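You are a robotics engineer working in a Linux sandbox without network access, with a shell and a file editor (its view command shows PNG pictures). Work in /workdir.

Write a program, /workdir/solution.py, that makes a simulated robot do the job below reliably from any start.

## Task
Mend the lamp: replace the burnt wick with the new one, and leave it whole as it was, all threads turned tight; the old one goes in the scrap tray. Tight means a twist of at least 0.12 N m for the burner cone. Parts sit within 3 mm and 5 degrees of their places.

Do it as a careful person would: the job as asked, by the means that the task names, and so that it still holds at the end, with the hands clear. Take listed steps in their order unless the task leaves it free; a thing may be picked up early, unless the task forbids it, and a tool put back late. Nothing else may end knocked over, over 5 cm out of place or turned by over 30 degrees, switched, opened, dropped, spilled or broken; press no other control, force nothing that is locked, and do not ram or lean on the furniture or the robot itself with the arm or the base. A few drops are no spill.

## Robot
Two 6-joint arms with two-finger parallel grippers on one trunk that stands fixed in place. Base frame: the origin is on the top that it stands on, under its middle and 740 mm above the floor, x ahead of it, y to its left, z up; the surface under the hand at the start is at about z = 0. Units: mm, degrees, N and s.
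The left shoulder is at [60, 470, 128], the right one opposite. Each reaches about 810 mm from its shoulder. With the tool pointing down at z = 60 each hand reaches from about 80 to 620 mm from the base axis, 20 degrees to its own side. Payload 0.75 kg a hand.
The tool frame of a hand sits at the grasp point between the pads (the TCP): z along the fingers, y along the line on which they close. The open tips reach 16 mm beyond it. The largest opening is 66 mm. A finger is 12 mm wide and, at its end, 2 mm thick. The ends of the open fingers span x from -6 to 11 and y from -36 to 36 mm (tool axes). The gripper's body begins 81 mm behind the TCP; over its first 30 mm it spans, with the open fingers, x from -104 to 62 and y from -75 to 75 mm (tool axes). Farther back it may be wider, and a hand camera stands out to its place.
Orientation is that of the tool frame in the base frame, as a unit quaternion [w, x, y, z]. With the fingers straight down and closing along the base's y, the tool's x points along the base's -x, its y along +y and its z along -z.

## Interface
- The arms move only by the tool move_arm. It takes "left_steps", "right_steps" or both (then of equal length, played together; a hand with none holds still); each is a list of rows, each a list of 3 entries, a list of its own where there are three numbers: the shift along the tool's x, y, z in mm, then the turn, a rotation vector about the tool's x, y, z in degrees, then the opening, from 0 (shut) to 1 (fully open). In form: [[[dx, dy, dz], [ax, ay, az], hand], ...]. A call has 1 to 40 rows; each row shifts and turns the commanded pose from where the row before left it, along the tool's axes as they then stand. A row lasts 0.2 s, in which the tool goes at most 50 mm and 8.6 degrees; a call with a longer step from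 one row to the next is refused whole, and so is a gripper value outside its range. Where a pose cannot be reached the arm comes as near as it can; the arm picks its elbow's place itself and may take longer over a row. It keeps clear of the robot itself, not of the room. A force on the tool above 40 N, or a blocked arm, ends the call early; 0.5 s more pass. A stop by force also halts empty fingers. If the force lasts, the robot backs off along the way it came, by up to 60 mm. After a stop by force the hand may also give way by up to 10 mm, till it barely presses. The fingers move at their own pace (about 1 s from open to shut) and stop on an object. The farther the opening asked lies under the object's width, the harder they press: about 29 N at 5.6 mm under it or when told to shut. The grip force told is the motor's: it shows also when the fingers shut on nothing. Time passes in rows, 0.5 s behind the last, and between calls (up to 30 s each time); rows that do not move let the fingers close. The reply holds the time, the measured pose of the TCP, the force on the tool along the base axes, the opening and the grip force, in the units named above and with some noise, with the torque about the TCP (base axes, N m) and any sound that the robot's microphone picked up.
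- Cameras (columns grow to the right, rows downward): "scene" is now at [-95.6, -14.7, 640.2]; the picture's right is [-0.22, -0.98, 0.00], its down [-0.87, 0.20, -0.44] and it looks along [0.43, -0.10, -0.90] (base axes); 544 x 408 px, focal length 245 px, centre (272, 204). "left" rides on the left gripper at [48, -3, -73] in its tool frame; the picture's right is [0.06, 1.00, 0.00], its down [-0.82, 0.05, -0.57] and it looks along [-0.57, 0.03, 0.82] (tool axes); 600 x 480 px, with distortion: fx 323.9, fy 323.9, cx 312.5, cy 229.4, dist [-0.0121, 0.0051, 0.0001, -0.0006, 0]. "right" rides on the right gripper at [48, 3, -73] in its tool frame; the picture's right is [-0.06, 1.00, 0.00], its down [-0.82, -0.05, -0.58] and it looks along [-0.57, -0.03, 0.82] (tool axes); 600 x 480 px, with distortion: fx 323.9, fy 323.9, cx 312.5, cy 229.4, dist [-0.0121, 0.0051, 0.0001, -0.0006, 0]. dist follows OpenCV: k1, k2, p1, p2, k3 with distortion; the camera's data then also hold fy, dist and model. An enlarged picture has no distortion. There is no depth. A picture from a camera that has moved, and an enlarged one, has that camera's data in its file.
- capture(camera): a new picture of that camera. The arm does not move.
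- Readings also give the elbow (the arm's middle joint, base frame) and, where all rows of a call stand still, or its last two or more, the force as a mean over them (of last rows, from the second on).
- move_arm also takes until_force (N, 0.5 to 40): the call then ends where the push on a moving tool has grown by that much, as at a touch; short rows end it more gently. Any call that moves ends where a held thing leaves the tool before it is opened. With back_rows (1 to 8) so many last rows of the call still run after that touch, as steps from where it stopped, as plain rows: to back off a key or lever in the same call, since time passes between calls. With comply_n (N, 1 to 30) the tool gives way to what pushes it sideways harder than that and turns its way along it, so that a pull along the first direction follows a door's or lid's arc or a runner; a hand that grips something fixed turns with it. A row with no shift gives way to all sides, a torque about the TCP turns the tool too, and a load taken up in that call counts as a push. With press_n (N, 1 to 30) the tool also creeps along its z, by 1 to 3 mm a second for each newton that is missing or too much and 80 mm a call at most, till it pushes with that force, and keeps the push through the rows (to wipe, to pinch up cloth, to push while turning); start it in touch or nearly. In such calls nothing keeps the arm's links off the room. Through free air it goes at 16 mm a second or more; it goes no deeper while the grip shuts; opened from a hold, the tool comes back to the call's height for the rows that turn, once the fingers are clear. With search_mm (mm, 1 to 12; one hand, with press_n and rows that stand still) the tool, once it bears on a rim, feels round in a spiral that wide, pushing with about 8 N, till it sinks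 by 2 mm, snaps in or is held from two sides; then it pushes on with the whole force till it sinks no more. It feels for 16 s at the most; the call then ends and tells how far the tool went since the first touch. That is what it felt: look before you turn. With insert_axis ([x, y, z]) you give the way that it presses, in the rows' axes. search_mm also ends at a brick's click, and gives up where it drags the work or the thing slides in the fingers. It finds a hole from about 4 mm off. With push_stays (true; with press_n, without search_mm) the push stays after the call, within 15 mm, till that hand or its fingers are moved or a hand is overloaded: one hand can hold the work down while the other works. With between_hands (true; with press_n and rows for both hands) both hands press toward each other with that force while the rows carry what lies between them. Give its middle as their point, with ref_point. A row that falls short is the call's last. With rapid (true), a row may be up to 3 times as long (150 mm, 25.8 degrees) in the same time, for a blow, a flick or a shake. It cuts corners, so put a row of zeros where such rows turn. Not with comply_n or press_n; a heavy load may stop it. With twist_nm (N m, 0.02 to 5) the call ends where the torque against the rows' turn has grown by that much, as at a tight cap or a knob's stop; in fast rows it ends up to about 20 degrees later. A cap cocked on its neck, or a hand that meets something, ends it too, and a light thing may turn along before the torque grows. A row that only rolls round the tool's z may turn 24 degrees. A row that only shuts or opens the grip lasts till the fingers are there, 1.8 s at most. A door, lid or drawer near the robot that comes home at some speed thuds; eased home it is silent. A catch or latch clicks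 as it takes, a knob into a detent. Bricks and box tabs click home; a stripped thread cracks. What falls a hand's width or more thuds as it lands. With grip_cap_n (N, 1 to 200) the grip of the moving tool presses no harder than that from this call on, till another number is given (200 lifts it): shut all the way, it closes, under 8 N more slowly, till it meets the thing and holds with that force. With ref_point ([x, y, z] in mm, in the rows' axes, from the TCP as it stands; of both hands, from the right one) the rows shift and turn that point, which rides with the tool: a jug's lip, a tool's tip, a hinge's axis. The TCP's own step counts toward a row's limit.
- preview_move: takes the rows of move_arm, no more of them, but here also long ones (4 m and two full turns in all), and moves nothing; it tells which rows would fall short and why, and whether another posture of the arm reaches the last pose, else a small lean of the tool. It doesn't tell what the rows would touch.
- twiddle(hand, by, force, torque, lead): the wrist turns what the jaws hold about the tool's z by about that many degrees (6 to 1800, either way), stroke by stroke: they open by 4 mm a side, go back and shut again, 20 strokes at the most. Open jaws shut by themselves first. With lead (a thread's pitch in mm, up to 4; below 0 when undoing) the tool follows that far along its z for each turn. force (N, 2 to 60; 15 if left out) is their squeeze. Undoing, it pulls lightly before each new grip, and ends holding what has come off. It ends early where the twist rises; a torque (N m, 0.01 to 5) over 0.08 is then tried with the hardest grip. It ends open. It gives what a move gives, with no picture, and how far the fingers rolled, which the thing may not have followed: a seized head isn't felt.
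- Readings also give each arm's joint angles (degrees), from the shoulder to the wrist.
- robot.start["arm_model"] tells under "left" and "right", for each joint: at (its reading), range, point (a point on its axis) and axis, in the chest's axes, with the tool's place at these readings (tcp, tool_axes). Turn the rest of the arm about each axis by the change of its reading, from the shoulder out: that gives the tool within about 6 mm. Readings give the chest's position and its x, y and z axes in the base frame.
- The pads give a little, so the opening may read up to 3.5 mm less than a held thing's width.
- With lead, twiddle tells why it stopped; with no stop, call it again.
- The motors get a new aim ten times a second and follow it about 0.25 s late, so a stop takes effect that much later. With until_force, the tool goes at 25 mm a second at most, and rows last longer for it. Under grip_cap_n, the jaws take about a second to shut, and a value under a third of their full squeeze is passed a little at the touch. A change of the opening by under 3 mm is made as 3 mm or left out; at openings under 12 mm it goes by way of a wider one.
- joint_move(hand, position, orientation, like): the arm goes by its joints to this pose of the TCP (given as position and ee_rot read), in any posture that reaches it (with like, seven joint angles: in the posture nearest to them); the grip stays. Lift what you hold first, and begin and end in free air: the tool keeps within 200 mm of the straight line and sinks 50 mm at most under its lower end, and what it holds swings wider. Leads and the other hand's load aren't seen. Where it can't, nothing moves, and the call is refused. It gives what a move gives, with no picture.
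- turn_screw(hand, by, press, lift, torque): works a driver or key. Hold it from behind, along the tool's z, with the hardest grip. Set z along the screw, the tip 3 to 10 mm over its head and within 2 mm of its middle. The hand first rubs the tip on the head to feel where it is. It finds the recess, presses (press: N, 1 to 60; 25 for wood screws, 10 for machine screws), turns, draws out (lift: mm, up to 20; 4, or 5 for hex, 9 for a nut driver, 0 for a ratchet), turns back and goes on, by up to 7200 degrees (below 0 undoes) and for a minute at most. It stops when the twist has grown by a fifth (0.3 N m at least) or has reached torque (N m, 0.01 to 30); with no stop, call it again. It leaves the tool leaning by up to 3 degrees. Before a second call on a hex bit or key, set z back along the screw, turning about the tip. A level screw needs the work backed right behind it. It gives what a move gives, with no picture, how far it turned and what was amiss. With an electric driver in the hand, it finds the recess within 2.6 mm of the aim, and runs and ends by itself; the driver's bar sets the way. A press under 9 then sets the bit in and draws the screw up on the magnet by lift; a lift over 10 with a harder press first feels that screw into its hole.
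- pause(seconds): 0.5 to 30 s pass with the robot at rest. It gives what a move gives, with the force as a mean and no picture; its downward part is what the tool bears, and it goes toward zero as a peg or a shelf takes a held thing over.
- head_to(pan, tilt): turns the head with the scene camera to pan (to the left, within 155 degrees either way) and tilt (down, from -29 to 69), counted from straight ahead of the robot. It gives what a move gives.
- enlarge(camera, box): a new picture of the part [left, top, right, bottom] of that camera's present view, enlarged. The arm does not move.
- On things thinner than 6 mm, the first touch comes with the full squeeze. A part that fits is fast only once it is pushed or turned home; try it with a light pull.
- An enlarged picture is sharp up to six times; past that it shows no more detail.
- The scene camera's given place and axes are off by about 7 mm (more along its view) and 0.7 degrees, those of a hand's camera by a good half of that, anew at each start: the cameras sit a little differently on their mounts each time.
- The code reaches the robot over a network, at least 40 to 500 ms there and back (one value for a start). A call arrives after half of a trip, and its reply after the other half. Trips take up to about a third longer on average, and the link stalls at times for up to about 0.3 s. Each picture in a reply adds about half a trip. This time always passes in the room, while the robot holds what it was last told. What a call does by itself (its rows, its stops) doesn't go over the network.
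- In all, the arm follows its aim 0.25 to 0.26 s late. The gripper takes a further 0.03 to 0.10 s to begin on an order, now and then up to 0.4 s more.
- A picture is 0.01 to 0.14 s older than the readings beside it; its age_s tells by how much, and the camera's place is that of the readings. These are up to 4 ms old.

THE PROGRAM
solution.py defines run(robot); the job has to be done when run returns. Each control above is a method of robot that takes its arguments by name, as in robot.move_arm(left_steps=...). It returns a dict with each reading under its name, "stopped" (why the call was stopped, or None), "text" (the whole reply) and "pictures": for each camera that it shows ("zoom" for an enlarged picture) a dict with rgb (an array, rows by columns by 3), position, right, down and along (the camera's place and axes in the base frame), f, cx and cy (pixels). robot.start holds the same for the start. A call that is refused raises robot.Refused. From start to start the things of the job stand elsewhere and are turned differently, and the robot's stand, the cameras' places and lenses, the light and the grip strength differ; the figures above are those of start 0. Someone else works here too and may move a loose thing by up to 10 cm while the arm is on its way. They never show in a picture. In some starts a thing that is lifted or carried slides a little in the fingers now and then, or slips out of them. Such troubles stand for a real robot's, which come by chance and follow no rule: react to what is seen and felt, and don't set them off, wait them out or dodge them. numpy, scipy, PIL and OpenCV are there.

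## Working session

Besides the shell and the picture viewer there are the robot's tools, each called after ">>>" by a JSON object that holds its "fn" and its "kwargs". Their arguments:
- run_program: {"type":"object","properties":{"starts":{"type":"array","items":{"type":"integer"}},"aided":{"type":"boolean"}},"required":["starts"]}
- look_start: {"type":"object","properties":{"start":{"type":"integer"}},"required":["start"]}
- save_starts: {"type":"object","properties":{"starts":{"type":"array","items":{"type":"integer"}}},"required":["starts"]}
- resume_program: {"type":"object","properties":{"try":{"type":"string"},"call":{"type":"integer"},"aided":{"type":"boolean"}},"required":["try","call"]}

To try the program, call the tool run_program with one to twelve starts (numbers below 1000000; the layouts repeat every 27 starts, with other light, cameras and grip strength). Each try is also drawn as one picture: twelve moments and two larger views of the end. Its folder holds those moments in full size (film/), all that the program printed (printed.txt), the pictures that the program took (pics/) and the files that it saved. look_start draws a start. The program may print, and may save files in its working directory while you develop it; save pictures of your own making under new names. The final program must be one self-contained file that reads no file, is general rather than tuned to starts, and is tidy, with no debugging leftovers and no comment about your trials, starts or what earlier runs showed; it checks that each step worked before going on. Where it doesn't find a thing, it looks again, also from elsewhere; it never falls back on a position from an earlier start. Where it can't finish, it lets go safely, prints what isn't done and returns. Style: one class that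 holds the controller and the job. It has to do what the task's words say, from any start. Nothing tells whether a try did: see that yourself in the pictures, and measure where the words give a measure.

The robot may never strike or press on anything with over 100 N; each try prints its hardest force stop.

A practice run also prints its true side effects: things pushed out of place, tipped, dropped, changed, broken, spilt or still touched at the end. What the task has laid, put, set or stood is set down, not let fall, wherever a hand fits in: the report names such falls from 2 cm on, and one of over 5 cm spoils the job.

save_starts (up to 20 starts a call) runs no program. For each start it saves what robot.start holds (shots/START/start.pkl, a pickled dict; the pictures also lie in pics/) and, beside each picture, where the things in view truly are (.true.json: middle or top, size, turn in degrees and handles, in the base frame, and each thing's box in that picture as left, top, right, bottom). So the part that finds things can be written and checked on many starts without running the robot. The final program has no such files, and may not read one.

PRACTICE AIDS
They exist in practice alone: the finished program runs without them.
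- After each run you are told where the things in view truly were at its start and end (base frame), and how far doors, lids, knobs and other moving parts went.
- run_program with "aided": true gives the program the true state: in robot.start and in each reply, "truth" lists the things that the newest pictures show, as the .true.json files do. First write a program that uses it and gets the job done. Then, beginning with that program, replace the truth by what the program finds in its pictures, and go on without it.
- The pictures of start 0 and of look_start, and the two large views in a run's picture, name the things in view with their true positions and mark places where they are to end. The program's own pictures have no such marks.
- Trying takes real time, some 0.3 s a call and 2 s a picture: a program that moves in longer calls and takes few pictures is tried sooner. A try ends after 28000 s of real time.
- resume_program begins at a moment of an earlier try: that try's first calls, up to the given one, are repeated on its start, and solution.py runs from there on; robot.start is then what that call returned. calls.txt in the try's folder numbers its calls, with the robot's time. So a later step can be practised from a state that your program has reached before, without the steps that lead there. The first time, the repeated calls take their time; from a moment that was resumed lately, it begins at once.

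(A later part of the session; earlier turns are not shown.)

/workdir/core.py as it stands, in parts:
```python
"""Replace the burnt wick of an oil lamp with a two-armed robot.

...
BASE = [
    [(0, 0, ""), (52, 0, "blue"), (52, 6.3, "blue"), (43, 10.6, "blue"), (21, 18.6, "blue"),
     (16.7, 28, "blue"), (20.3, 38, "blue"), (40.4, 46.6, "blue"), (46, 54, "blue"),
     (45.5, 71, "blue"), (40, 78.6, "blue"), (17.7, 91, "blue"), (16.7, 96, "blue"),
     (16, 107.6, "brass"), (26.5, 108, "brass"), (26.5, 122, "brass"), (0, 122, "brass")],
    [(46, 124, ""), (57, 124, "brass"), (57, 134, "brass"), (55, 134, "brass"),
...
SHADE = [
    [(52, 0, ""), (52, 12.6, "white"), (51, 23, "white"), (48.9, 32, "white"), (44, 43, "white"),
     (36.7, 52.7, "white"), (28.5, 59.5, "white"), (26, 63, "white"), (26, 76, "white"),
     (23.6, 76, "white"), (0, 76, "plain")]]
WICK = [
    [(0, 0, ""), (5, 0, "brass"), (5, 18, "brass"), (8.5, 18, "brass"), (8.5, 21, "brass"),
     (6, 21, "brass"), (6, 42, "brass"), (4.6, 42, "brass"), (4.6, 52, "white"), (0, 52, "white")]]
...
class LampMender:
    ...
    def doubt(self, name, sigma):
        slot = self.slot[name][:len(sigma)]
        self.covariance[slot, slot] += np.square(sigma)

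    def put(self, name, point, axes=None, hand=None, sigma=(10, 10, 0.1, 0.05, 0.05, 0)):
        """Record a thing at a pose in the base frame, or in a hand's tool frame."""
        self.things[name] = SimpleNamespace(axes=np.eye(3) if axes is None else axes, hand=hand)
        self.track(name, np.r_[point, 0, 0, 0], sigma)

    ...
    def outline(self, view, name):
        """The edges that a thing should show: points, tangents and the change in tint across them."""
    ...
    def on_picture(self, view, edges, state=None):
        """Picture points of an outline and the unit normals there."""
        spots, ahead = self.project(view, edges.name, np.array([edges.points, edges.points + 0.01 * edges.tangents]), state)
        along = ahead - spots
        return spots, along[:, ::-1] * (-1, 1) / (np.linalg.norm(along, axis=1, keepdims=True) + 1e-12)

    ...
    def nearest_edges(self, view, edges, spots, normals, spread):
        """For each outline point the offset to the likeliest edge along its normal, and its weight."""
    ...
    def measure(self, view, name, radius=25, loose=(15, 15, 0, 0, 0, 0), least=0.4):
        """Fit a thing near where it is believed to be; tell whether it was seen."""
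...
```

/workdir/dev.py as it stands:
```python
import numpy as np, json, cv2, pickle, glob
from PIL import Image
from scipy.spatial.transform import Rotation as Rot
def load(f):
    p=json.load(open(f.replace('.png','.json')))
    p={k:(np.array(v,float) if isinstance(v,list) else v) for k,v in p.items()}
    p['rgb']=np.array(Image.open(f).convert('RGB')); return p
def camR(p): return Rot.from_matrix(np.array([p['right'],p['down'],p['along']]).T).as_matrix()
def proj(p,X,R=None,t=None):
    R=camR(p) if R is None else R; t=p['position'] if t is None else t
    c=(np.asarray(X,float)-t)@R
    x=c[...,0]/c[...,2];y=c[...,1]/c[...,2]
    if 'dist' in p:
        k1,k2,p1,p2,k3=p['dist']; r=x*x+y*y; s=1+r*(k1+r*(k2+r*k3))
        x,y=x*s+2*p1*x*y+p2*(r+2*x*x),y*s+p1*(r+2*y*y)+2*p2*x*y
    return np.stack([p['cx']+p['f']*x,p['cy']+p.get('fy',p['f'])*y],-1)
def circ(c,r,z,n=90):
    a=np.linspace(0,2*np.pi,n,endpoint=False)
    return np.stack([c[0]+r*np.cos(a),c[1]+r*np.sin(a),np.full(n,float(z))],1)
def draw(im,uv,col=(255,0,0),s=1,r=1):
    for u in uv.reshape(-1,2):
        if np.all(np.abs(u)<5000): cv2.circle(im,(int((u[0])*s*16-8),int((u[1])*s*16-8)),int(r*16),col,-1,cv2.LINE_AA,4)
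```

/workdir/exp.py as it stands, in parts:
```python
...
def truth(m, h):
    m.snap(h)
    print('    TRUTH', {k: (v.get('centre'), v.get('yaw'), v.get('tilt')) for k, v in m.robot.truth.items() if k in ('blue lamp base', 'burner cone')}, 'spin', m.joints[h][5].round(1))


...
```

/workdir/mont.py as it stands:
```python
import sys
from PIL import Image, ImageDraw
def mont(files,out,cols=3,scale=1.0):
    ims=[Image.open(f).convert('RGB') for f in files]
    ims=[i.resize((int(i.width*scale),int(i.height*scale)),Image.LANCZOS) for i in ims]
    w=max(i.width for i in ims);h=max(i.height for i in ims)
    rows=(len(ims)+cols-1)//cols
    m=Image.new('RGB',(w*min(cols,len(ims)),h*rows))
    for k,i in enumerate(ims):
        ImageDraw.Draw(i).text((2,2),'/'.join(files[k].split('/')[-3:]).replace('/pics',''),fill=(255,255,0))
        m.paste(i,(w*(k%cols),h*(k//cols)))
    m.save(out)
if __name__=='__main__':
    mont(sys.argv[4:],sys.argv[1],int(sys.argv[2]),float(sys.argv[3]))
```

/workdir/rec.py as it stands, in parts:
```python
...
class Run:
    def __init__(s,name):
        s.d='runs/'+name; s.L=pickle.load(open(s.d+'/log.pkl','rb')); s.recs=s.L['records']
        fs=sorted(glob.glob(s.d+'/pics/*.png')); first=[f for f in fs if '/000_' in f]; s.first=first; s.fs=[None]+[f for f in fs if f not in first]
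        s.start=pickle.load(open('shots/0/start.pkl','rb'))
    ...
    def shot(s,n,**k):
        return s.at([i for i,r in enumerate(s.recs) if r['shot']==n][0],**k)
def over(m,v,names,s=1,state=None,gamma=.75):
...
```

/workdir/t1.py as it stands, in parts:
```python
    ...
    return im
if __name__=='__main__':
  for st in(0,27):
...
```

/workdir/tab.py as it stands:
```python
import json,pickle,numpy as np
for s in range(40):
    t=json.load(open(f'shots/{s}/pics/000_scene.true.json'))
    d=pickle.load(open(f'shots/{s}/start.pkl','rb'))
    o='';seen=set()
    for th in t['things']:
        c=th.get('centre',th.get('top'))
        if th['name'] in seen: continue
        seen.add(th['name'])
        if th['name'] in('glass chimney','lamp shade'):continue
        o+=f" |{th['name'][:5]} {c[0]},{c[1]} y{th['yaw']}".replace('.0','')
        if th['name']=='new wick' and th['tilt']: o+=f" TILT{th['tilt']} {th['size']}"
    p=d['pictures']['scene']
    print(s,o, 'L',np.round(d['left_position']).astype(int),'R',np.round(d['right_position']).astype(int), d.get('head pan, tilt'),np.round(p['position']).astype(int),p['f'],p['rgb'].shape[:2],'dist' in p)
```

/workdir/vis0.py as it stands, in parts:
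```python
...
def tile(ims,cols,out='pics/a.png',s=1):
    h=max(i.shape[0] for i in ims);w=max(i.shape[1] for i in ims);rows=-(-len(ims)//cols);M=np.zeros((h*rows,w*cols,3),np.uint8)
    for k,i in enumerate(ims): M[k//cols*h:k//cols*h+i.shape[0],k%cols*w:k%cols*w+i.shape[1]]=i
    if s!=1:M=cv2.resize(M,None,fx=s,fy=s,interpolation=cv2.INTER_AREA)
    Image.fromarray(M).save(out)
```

View /workdir/pics/a.png

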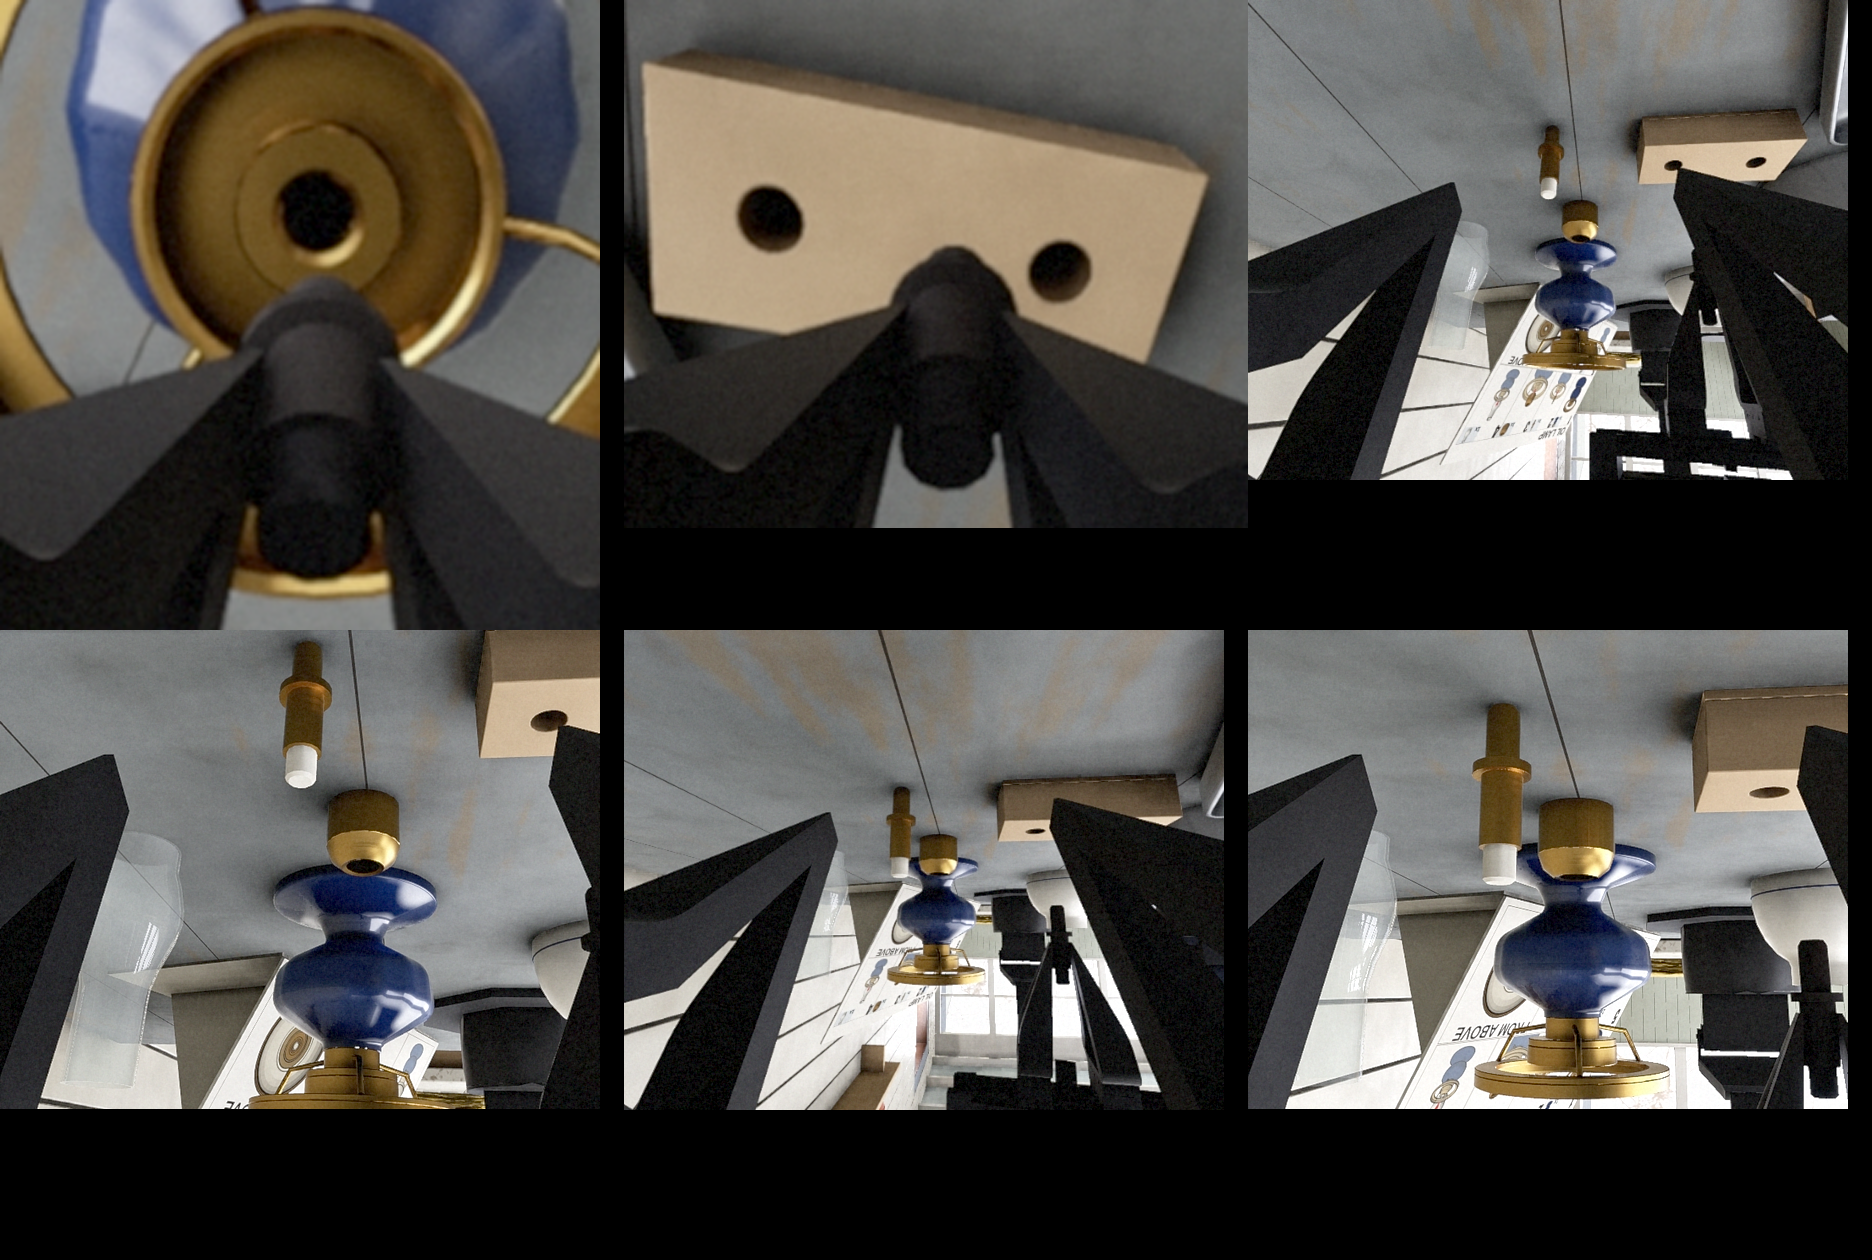

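```bash
cd /workdir; cat > prof.py <<'E'
from rec import *
SH=dict(
 base=BASE,
 cone=[[(0,0,''),(17,0,'brass'),(17,18,'brass'),(16,18.5,'brass'),(15,24,'brass'),(12.5,29,'brass'),(9.5,32,'brass'),(7.5,31,'brass'),(0,31,'dark')]],
 chimney=[[(23,0,''),(23,10,'glass'),(27,22,'glass'),(29,35,'glass'),(26.5,50,'glass'),(20,68,'glass'),(17,85,'glass'),(17,124.5,'glass'),(17.5,125,'glass')]],
 wick=WICK, shade=SHADE,
 old=[[(r,z,'dark') for r,z,s in WICK[0]]])
NAMES={'blue lamp base':'base','burner cone':'cone','glass chimney':'chimney','new wick':'wick','lamp shade':'shade','burnt wick':'old'}
def setup(R,n,skip=('old',),sh=SH):
    m,v,r=R.shot(n); m.shapes={k:sh[k] for k in sh if k not in skip}; m.things={}
    for t,k in NAMES.items():
        if t in r['truth'] and k not in skip:
            T=r['truth'][t]; m.put(k,np.r_[T['centre'][:2],round(T['foot_top_z'][0])],sigma=(.35,.35,.1,.02,.02,0))
    m.doubt(v.camera,np.full(6,.7))
    return m,v,r
if __name__=='__main__':
    R=Run('014_start0');ims=[]
    for n in (23,24,25,26,6,5):
        m,v,r=setup(R,n)
        for k in ('base','wick','cone','chimney'):
            m.last_fit=None;print(n,k,m.measure(v,k,60 if k=='base' or n<10 else 10,least=.3,loose=(0,)*6),m.last_fit and (m.last_fit.quality,m.last_fit.strain))
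        ims.append(over(m,v,['base','cone','wick','chimney','shade'],1.5))
    tile(ims,2)
E
python3 prof.py
```

```text
23 base False (np.float64(0.13746655792425763), np.float64(7.187991543282524))
23 wick False (np.float64(0.11002760063825937), np.float64(2.362534675118495))
23 cone False (np.float64(0.07579590810482464), np.float64(0.7691892481396091))
23 chimney False (np.float64(0.19239741224320617), np.float64(11.58464081986153))
24 base True (np.float64(0.5051801689142341), np.float64(3.364601742173489))
24 wick False (np.float64(0.6984217388483692), np.float64(40.27115199009407))
24 cone True (np.float64(0.6376650334755645), np.float64(4.001559514070366))
24 chimney True (np.float64(0.37653408959715673), np.float64(5.0818141251712685))
25 base False (np.float64(0.19886583999018598), np.float64(2.746952037516681))
25 wick False (np.float64(0.12509928666267492), np.float64(0.21861961180081613))
25 cone False (np.float64(0.17530404409506414), np.float64(0.3258255357559531))
25 chimney False (np.float64(0.216871211170025), np.float64(3.8252188429404943))
26 base True (np.float64(0.4958799583420981), np.float64(2.7639564555287044))
26 wick True (np.float64(0.6391658398478552), np.float64(16.885552553034167))
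26 cone True (np.float64(0.5407239055680676), np.float64(6.952865034252702))
26 chimney True (np.float64(0.31194688255173697), np.float64(4.455053453504411))
6 base False None
6 wick False (np.float64(0.30795096507898484), np.float64(58.01139275280973))
6 cone False (np.float64(0.20896897114593174), np.float64(21.995554099121797))
6 chimney False (np.float64(0.16294430148872155), np.float64(13.671891037528722))
5 base False None
5 wick True (np.float64(0.41843440218743405), np.float64(10.970352333772095))
5 cone False (np.float64(0.23788540085072904), np.float64(12.454637608421756))
5 chimney False None
```

View /workdir/pics/a.png

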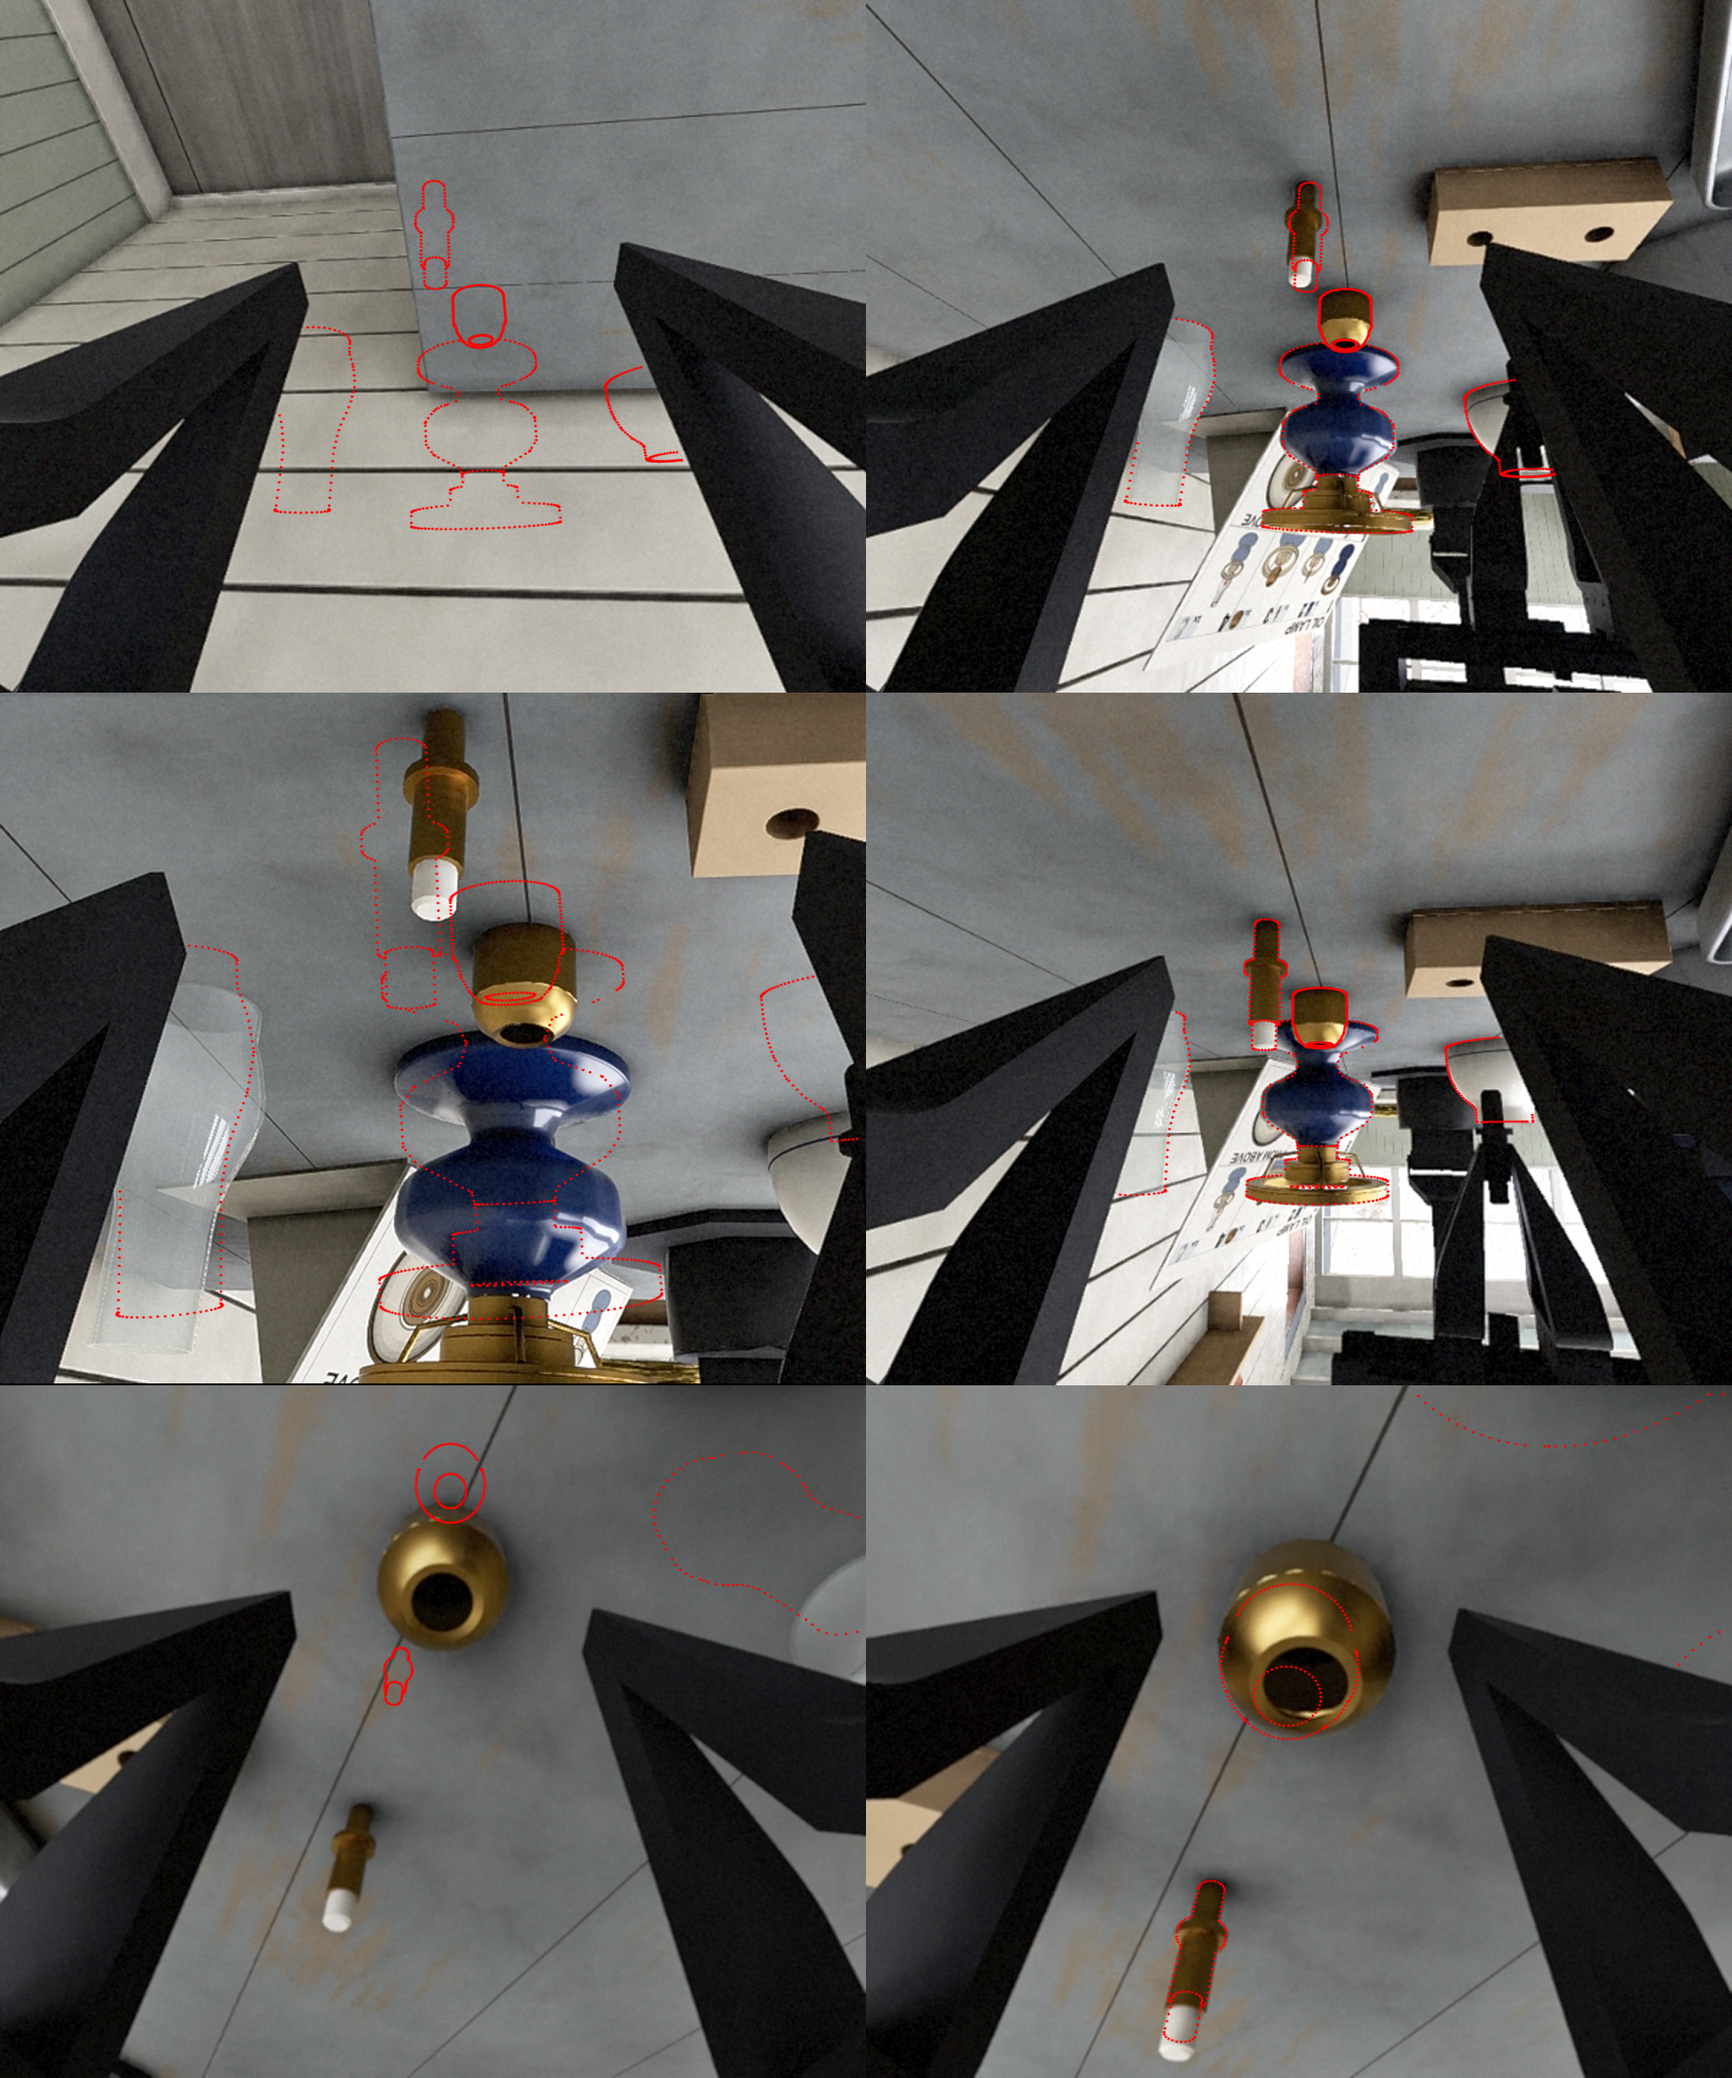

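```bash
cd /workdir; python3 - <<'E'
s=open('rec.py').read()
s=s.replace("s.fs=[None]+[f for f in fs if f not in first]","n=sum(bool(x[2].get('pictures')) for x in s.L['log'][1:]); s.fs=[None]+[f for f in fs if f not in first][-n:]")
open('rec.py','w').write(s)
s=open('prof.py').read()
s=s[:s.index("if __name__")]+'''
def score(m,v,name):
    e=m.outline(v,name)
    if len(e.points)<10: return 0,0
    sp,nn=m.on_picture(v,e); off,w=m.nearest_edges(v,e,sp,nn,1.5); return (w*np.exp(-off**2/2)).mean(),len(w)
def refine(views,name,free,rounds=3):
    shape=[[list(p) for p in l] for l in views[0][0].shapes[name]]
    def tot():
        s=0
        for m,v in views: m.shapes[name]=[[tuple(p) for p in l] for l in shape]; s+=score(m,v,name)[0]
        return s/len(views)
    for rnd in range(rounds):
        for m,v in views:
            m.doubt(v.camera,np.full(6,.1)); m.measure(v,name,6,least=.2,loose=(0,)*6)
        best=tot()
        for group in free:
            for d in (.6,-.6,.2,-.2):
                while True:
                    for l,i,c in group: shape[l][i][c]+=d
                    t=tot()
                    if t>best+5e-4: best=t
                    else:
                        for l,i,c in group: shape[l][i][c]-=d
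                        break
        tot();print(name,round(best,3),[[(round(p[0],1),round(p[1],1)) for p in l] for l in shape])
    return shape
def prep(R,n,names,sh=SH,rad=60,**k):
    m,v,r=setup(R,n,sh=sh,**k);out=[]
    for k in names:
        m.last_fit=None;ok=m.measure(v,k,rad if not any(out) else 14,least=.25,loose=(0,)*6);out.append(ok)
        print(n,k,ok,m.last_fit and (round(m.last_fit.quality,2),round(m.last_fit.strain,1)),end='; ')
    print();return m,v
if __name__=='__main__':
    R=Run('014_start0');ims=[]
    V=[prep(R,n,names) for n,names in ((23,('wick','cone','base')),(24,('wick','cone','base')),(25,('wick','cone','base')),(26,('wick','cone','base')),(4,('cone','wick')),(5,('cone','wick')),(6,('cone','wick')))]
    refine(V[:6],'wick',[[(0,1,0),(0,2,0)],[(0,2,1),(0,3,1)],[(0,3,0),(0,4,0)],[(0,4,1),(0,5,1)],[(0,5,0),(0,6,0)],[(0,6,1),(0,7,1)],[(0,7,0),(0,8,0)],[(0,8,1),(0,9,1)]])
    refine(V,'cone',[[(0,1,0),(0,2,0)],[(0,2,1),(0,3,1)],[(0,3,0)],[(0,4,0)],[(0,5,0)],[(0,6,0)],[(0,7,0)],[(0,7,1),(0,8,1)]])
    for m,v in V[1:2]+V[3:6]: ims.append(over(m,v,['base','cone','wick','chimney','shade'],1.5))
    tile(ims,2)
'''
open('prof.py','w').write(s)
E
time python3 prof.py
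```

```text
23 wick True (np.float64(0.71), np.float64(3.8)); 23 cone True (np.float64(0.63), np.float64(25.6)); 23 base True (np.float64(0.5), np.float64(12.5)); 
24 wick True (np.float64(0.65), np.float64(3.5)); 24 cone True (np.float64(0.61), np.float64(39.9)); 24 base True (np.float64(0.44), np.float64(31.8)); 
25 wick True (np.float64(0.63), np.float64(4.4)); 25 cone True (np.float64(0.54), np.float64(25.6)); 25 base True (np.float64(0.52), np.float64(6.6)); 
26 wick True (np.float64(0.6), np.float64(5.1)); 26 cone True (np.float64(0.55), np.float64(21.2)); 26 base True (np.float64(0.5), np.float64(6.8)); 
4 cone True (np.float64(0.43), np.float64(2.5)); 4 wick True (np.float64(0.45), np.float64(24.8)); 
5 cone True (np.float64(0.49), np.float64(1.2)); 5 wick False (np.float64(0.43), np.float64(44.9)); 
6 cone True (np.float64(0.6), np.float64(15.7)); 6 wick True (np.float64(0.59), np.float64(25.5)); 
wick 0.618 [[(0, 0), (4.6, 0), (4.6, 17.8), (8.3, 17.8), (8.3, 21.0), (5.8, 21.0), (5.8, 42.0), (4.6, 42.0), (4.6, 52.0), (0, 52.0)]]
wick 0.644 [[(0, 0), (4.6, 0), (4.6, 17.6), (8.3, 17.6), (8.3, 21.0), (5.8, 21.0), (5.8, 42.0), (4.6, 42.0), (4.6, 52.0), (0, 52.0)]]
wick 0.652 [[(0, 0), (4.6, 0), (4.6, 17.6), (8.3, 17.6), (8.3, 20.8), (5.8, 20.8), (5.8, 41.8), (4.6, 41.8), (4.6, 52.0), (0, 52.0)]]
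cone 0.573 [[(0, 0), (17.0, 0), (17.0, 22.0), (16.0, 22.5), (15.0, 24), (12.5, 29), (8.9, 32), (7.3, 31.0), (0, 31.0)]]
cone 0.589 [[(0, 0), (17.0, 0), (17.0, 22.0), (16.0, 22.5), (15.0, 24), (12.5, 29), (9.1, 32), (7.3, 31.0), (0, 31.0)]]
cone 0.604 [[(0, 0), (17.0, 0), (17.0, 22.0), (16.0, 22.5), (16.2, 24), (13.5, 29), (9.1, 32), (7.3, 31.0), (0, 31.0)]]
real	0m8.077s
user	0m8.121s
sys	0m0.156s
```

View /workdir/pics/a.png

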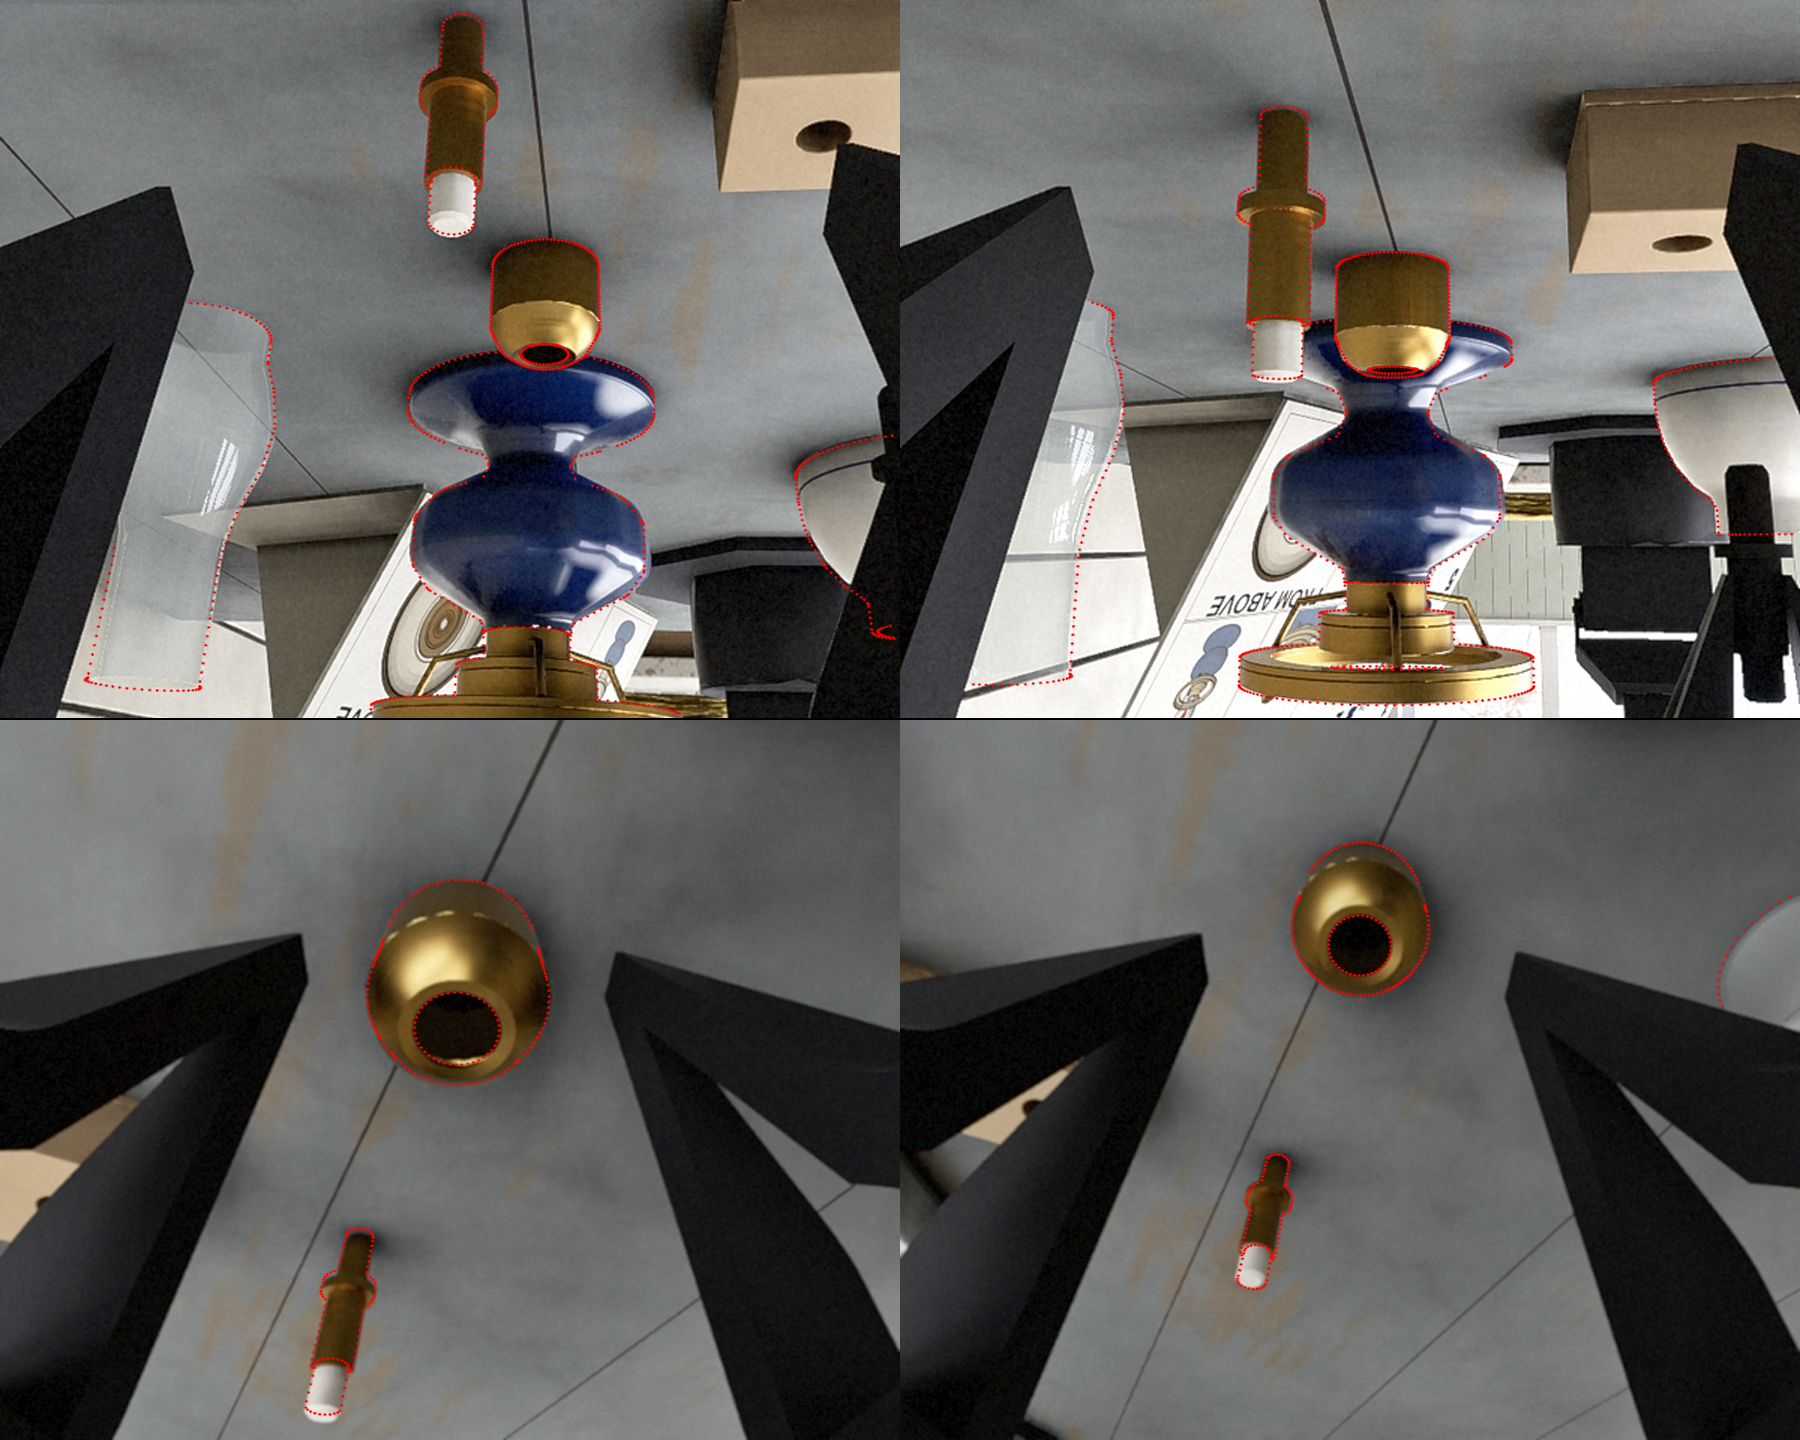

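```bash
cd /workdir; python3 tab.py | head -28 | cut -c1-190; python3 mont.py pics/a.png 3 1.15 $(for s in 1 4 8 9 11 13 17 23 26; do ls shots/$s/pics/*scene.png; done)
```

```text
0  |blue  213,139 y-74 |new w 212,-83 y77 |scrap 31,-156 y-64 |leafl 300,490 y-70 L [289 304 307] R [ 301 -470  326] [-12.8, 63.6] [-96 -15 640] 245.3 (408, 544) False
1  |blue  57,189 y-103 |new w 158,69 y9 |scrap 231,-233 y-129 |leafl 333,275 y-94 L [364 418 306] R [ 300 -470  326] [10.5, 68.8] [-102   11  635] 246.1 (408, 544) False
2  |blue  104,139 y-147 |new w 262,-55 y27 |scrap 40,-208 y-119 |leafl 454,420 y-97 L [285 433 307] R [ 300 -470  326] [-14.3, 68.8] [-103  -14  635] 202.7 (408, 544) False
3  |blue  160,154 y-29 |new w 121,-37 y77 |scrap 195,-222 y-101 |leafl 457,319 y-102 L [277 412 306] R [ 300 -470  326] [7.5, 55.9] [-85  10 650] 237.0 (408, 544) False
4  |blue  17,138 y-91 |new w 138,-140 y-3 TILT97 [17.0, 17.0, 52.0] |burne 17,138 y-91 |scrap 195,175 y-176 |leafl 445,413 y-76 L [295 371 337] R [ 301 -470  326] None [-113   84 1227] 465.5
5  |blue  76,189 y-109 |new w 263,3 y-47 |scrap 241,-202 y-98 |leafl 380,457 y-85 L [312 352 307] R [ 301 -470  326] [12.3, 68.8] [-102   13  635] 261.6 (408, 544) False
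6  |blue  258,-47 y-20 |new w 138,126 y43 |scrap 217,-242 y-102 |leafl 450,367 y-97 L [300 471 326] R [ 272 -227  306] [1.0, 62.7] [-93   1 641] 237.6 (408, 544) False
7  |blue  75,218 y-164 |new w 106,54 y117 |scrap 128,-160 y84 |leafl 373,464 y-102 L [267 393 306] R [ 301 -470  327] [17.3, 68.2] [-103   18  635] 282.5 (408, 544) False
8  |blue  26,134 y-72 |new w 127,142 y-42 |scrap 201,-198 y-75 |leafl 332,429 y-94 L [326 474 352] R [ 300 -470  327] [0.6, 68.8] [-101    1  635] 211.3 (408, 544) False
9  |blue  101,147 y-35 |new w 137,-14 y-173 |scrap 181,-161 y-126 |leafl 354,469 y-100 L [296 438 356] R [ 300 -470  326] None [-1363  -920   653] 560.5 (408, 544) False
10  |blue  201,113 y-17 |new w 240,-69 y114 |scrap 166,-267 y-58 |leafl 463,361 y-91 L [285 210 306] R [283 -67 305] [-16.5, 59.0] [-91 -20 646] 273.8 (408, 544) False
11  |blue  214,57 y-96 |new w 16,-134 y87 |burne 214,57 y-96 |scrap 131,-297 y-172 |leafl 410,315 y-86 L [280  76 304] R [ 268 -111  304] None [-511 -762 1075] 560.5 (408, 544) False
12  |blue  116,199 y-34 |new w 271,16 y176 |scrap 59,-206 y-67 |leafl 333,273 y-93 L [277 314 306] R [ 301 -470  327] [15.3, 65.7] [-99  17 638] 205.2 (408, 544) False
13  |blue  134,180 y-86 |new w 112,67 y-1 |scrap 242,-218 y-83 |leafl 387,381 y-101 L [260 373 307] R [ 301 -470  326] [7.9, 65.2] [-97   9 638] 204.6 (408, 544) False
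14  |blue  83,153 y-85 |new w 206,50 y154 |scrap 230,-193 y-122 |leafl 421,439 y-93 L [305 382 306] R [ 300 -470  326] [13.9, 68.8] [-103   14  635] 261.7 (408, 544) False
15  |blue  198,17 y-128 |new w 114,155 y-134 |burne 198,17 y-128 |burnt 198,17 y-128 |scrap 64,-216 y-72 L [273  98 305] R [276 -88 304] [-8.9, 64.7] [-96 -10 639] 243.5 (408, 544) False
16  |blue  228,116 y-74 |new w 165,-56 y150 |scrap 229,-239 y-84 |leafl 338,467 y-89 L [320 270 306] R [282 -72 304] [-7.7, 59.6] [-89 -10 645] 212.1 (408, 544) False
17  |blue  150,156 y-91 |new w 113,-13 y31 |scrap 139,-228 y-100 |leafl 442,455 y-103 L [295 346 350] R [ 300 -470  326] None [-1159 -1103   763] 560.5 (408, 544) False
18  |blue  219,74 y-119 |new w 71,133 y14 |scrap 219,-184 y-119 |leafl 305,384 y-90 L [310 282 306] R [281 -73 304] [-7.6, 66.2] [-98  -8 637] 211.5 (408, 544) False
19  |blue  138,105 y-51 |new w 272,1 y-12 |scrap 212,-215 y-125 |leafl 332,464 y-77 L [305 287 306] R [ 300 -470  326] [4.2, 54.8] [-83   6 651] 208.5 (408, 544) False
20  |blue  188,-4 y-59 |new w 173,135 y-91 |scrap 122,-192 y-82 L [270 105 305] R [ 302 -186  327] [-5.6, 64.1] [-95  -6 640] 272.3 (408, 544) False
21  |blue  121,164 y-72 |new w 233,49 y55 |scrap 5,-155 y-116 |leafl 327,481 y-86 L [284 434 335] R [ 300 -470  326] [-5.5, 68.7] [-101   -6  635] 269.2 (408, 544) False
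22  |blue  65,137 y-97 |new w 211,74 y94 |scrap 160,-211 y153 |leafl 414,407 y-109 L [285 378 370] R [ 300 -470  326] [-5.7, 68.8] [-101   -6  635] 215.4 (408, 544) False
23  |blue  229,91 y-35 |new w 114,136 y-9 |burne 229,91 y-35 |scrap 245,-206 y-103 |leafl 350,428 y-91 L [284 213 307] R [ 301 -470  326] [-5.9, 64.0] [-95  -7 640] 212.6 (408, 544) False
24  |blue  56,138 y-108 |new w 111,-9 y-105 |burne 56,138 y-108 |scrap 220,-111 y-104 |leafl 327,295 y-71 L [286 406 330] R [ 300 -470  326] [-1.7, 68.8] [-101   -2  635] 264.5 (408, 544) Fa
25  |blue  168,216 y-101 |new w 125,-105 y-44 |scrap 65,-239 y-110 |leafl 396,444 y-77 L [305 433 361] R [ 300 -470  327] [8.5, 68.8] [-102    9  635] 268.6 (408, 544) False
26  |blue  190,59 y-137 |new w 177,-66 y72 |burne 190,59 y-137 |scrap 200,-174 y-63 |leafl 382,422 y-77 L [265 120 306] R [283 -65 304] None [-205 -522  718] 468.3 (408, 544) False
27  |blue  213,139 y-74 |new w 212,-83 y77 |scrap 31,-156 y-64 |leafl 300,490 y-70 L [310 281 306] R [ 301 -470  326] [-3.3, 68.8] [-101   -3  635] 219.3 (408, 544) False
```

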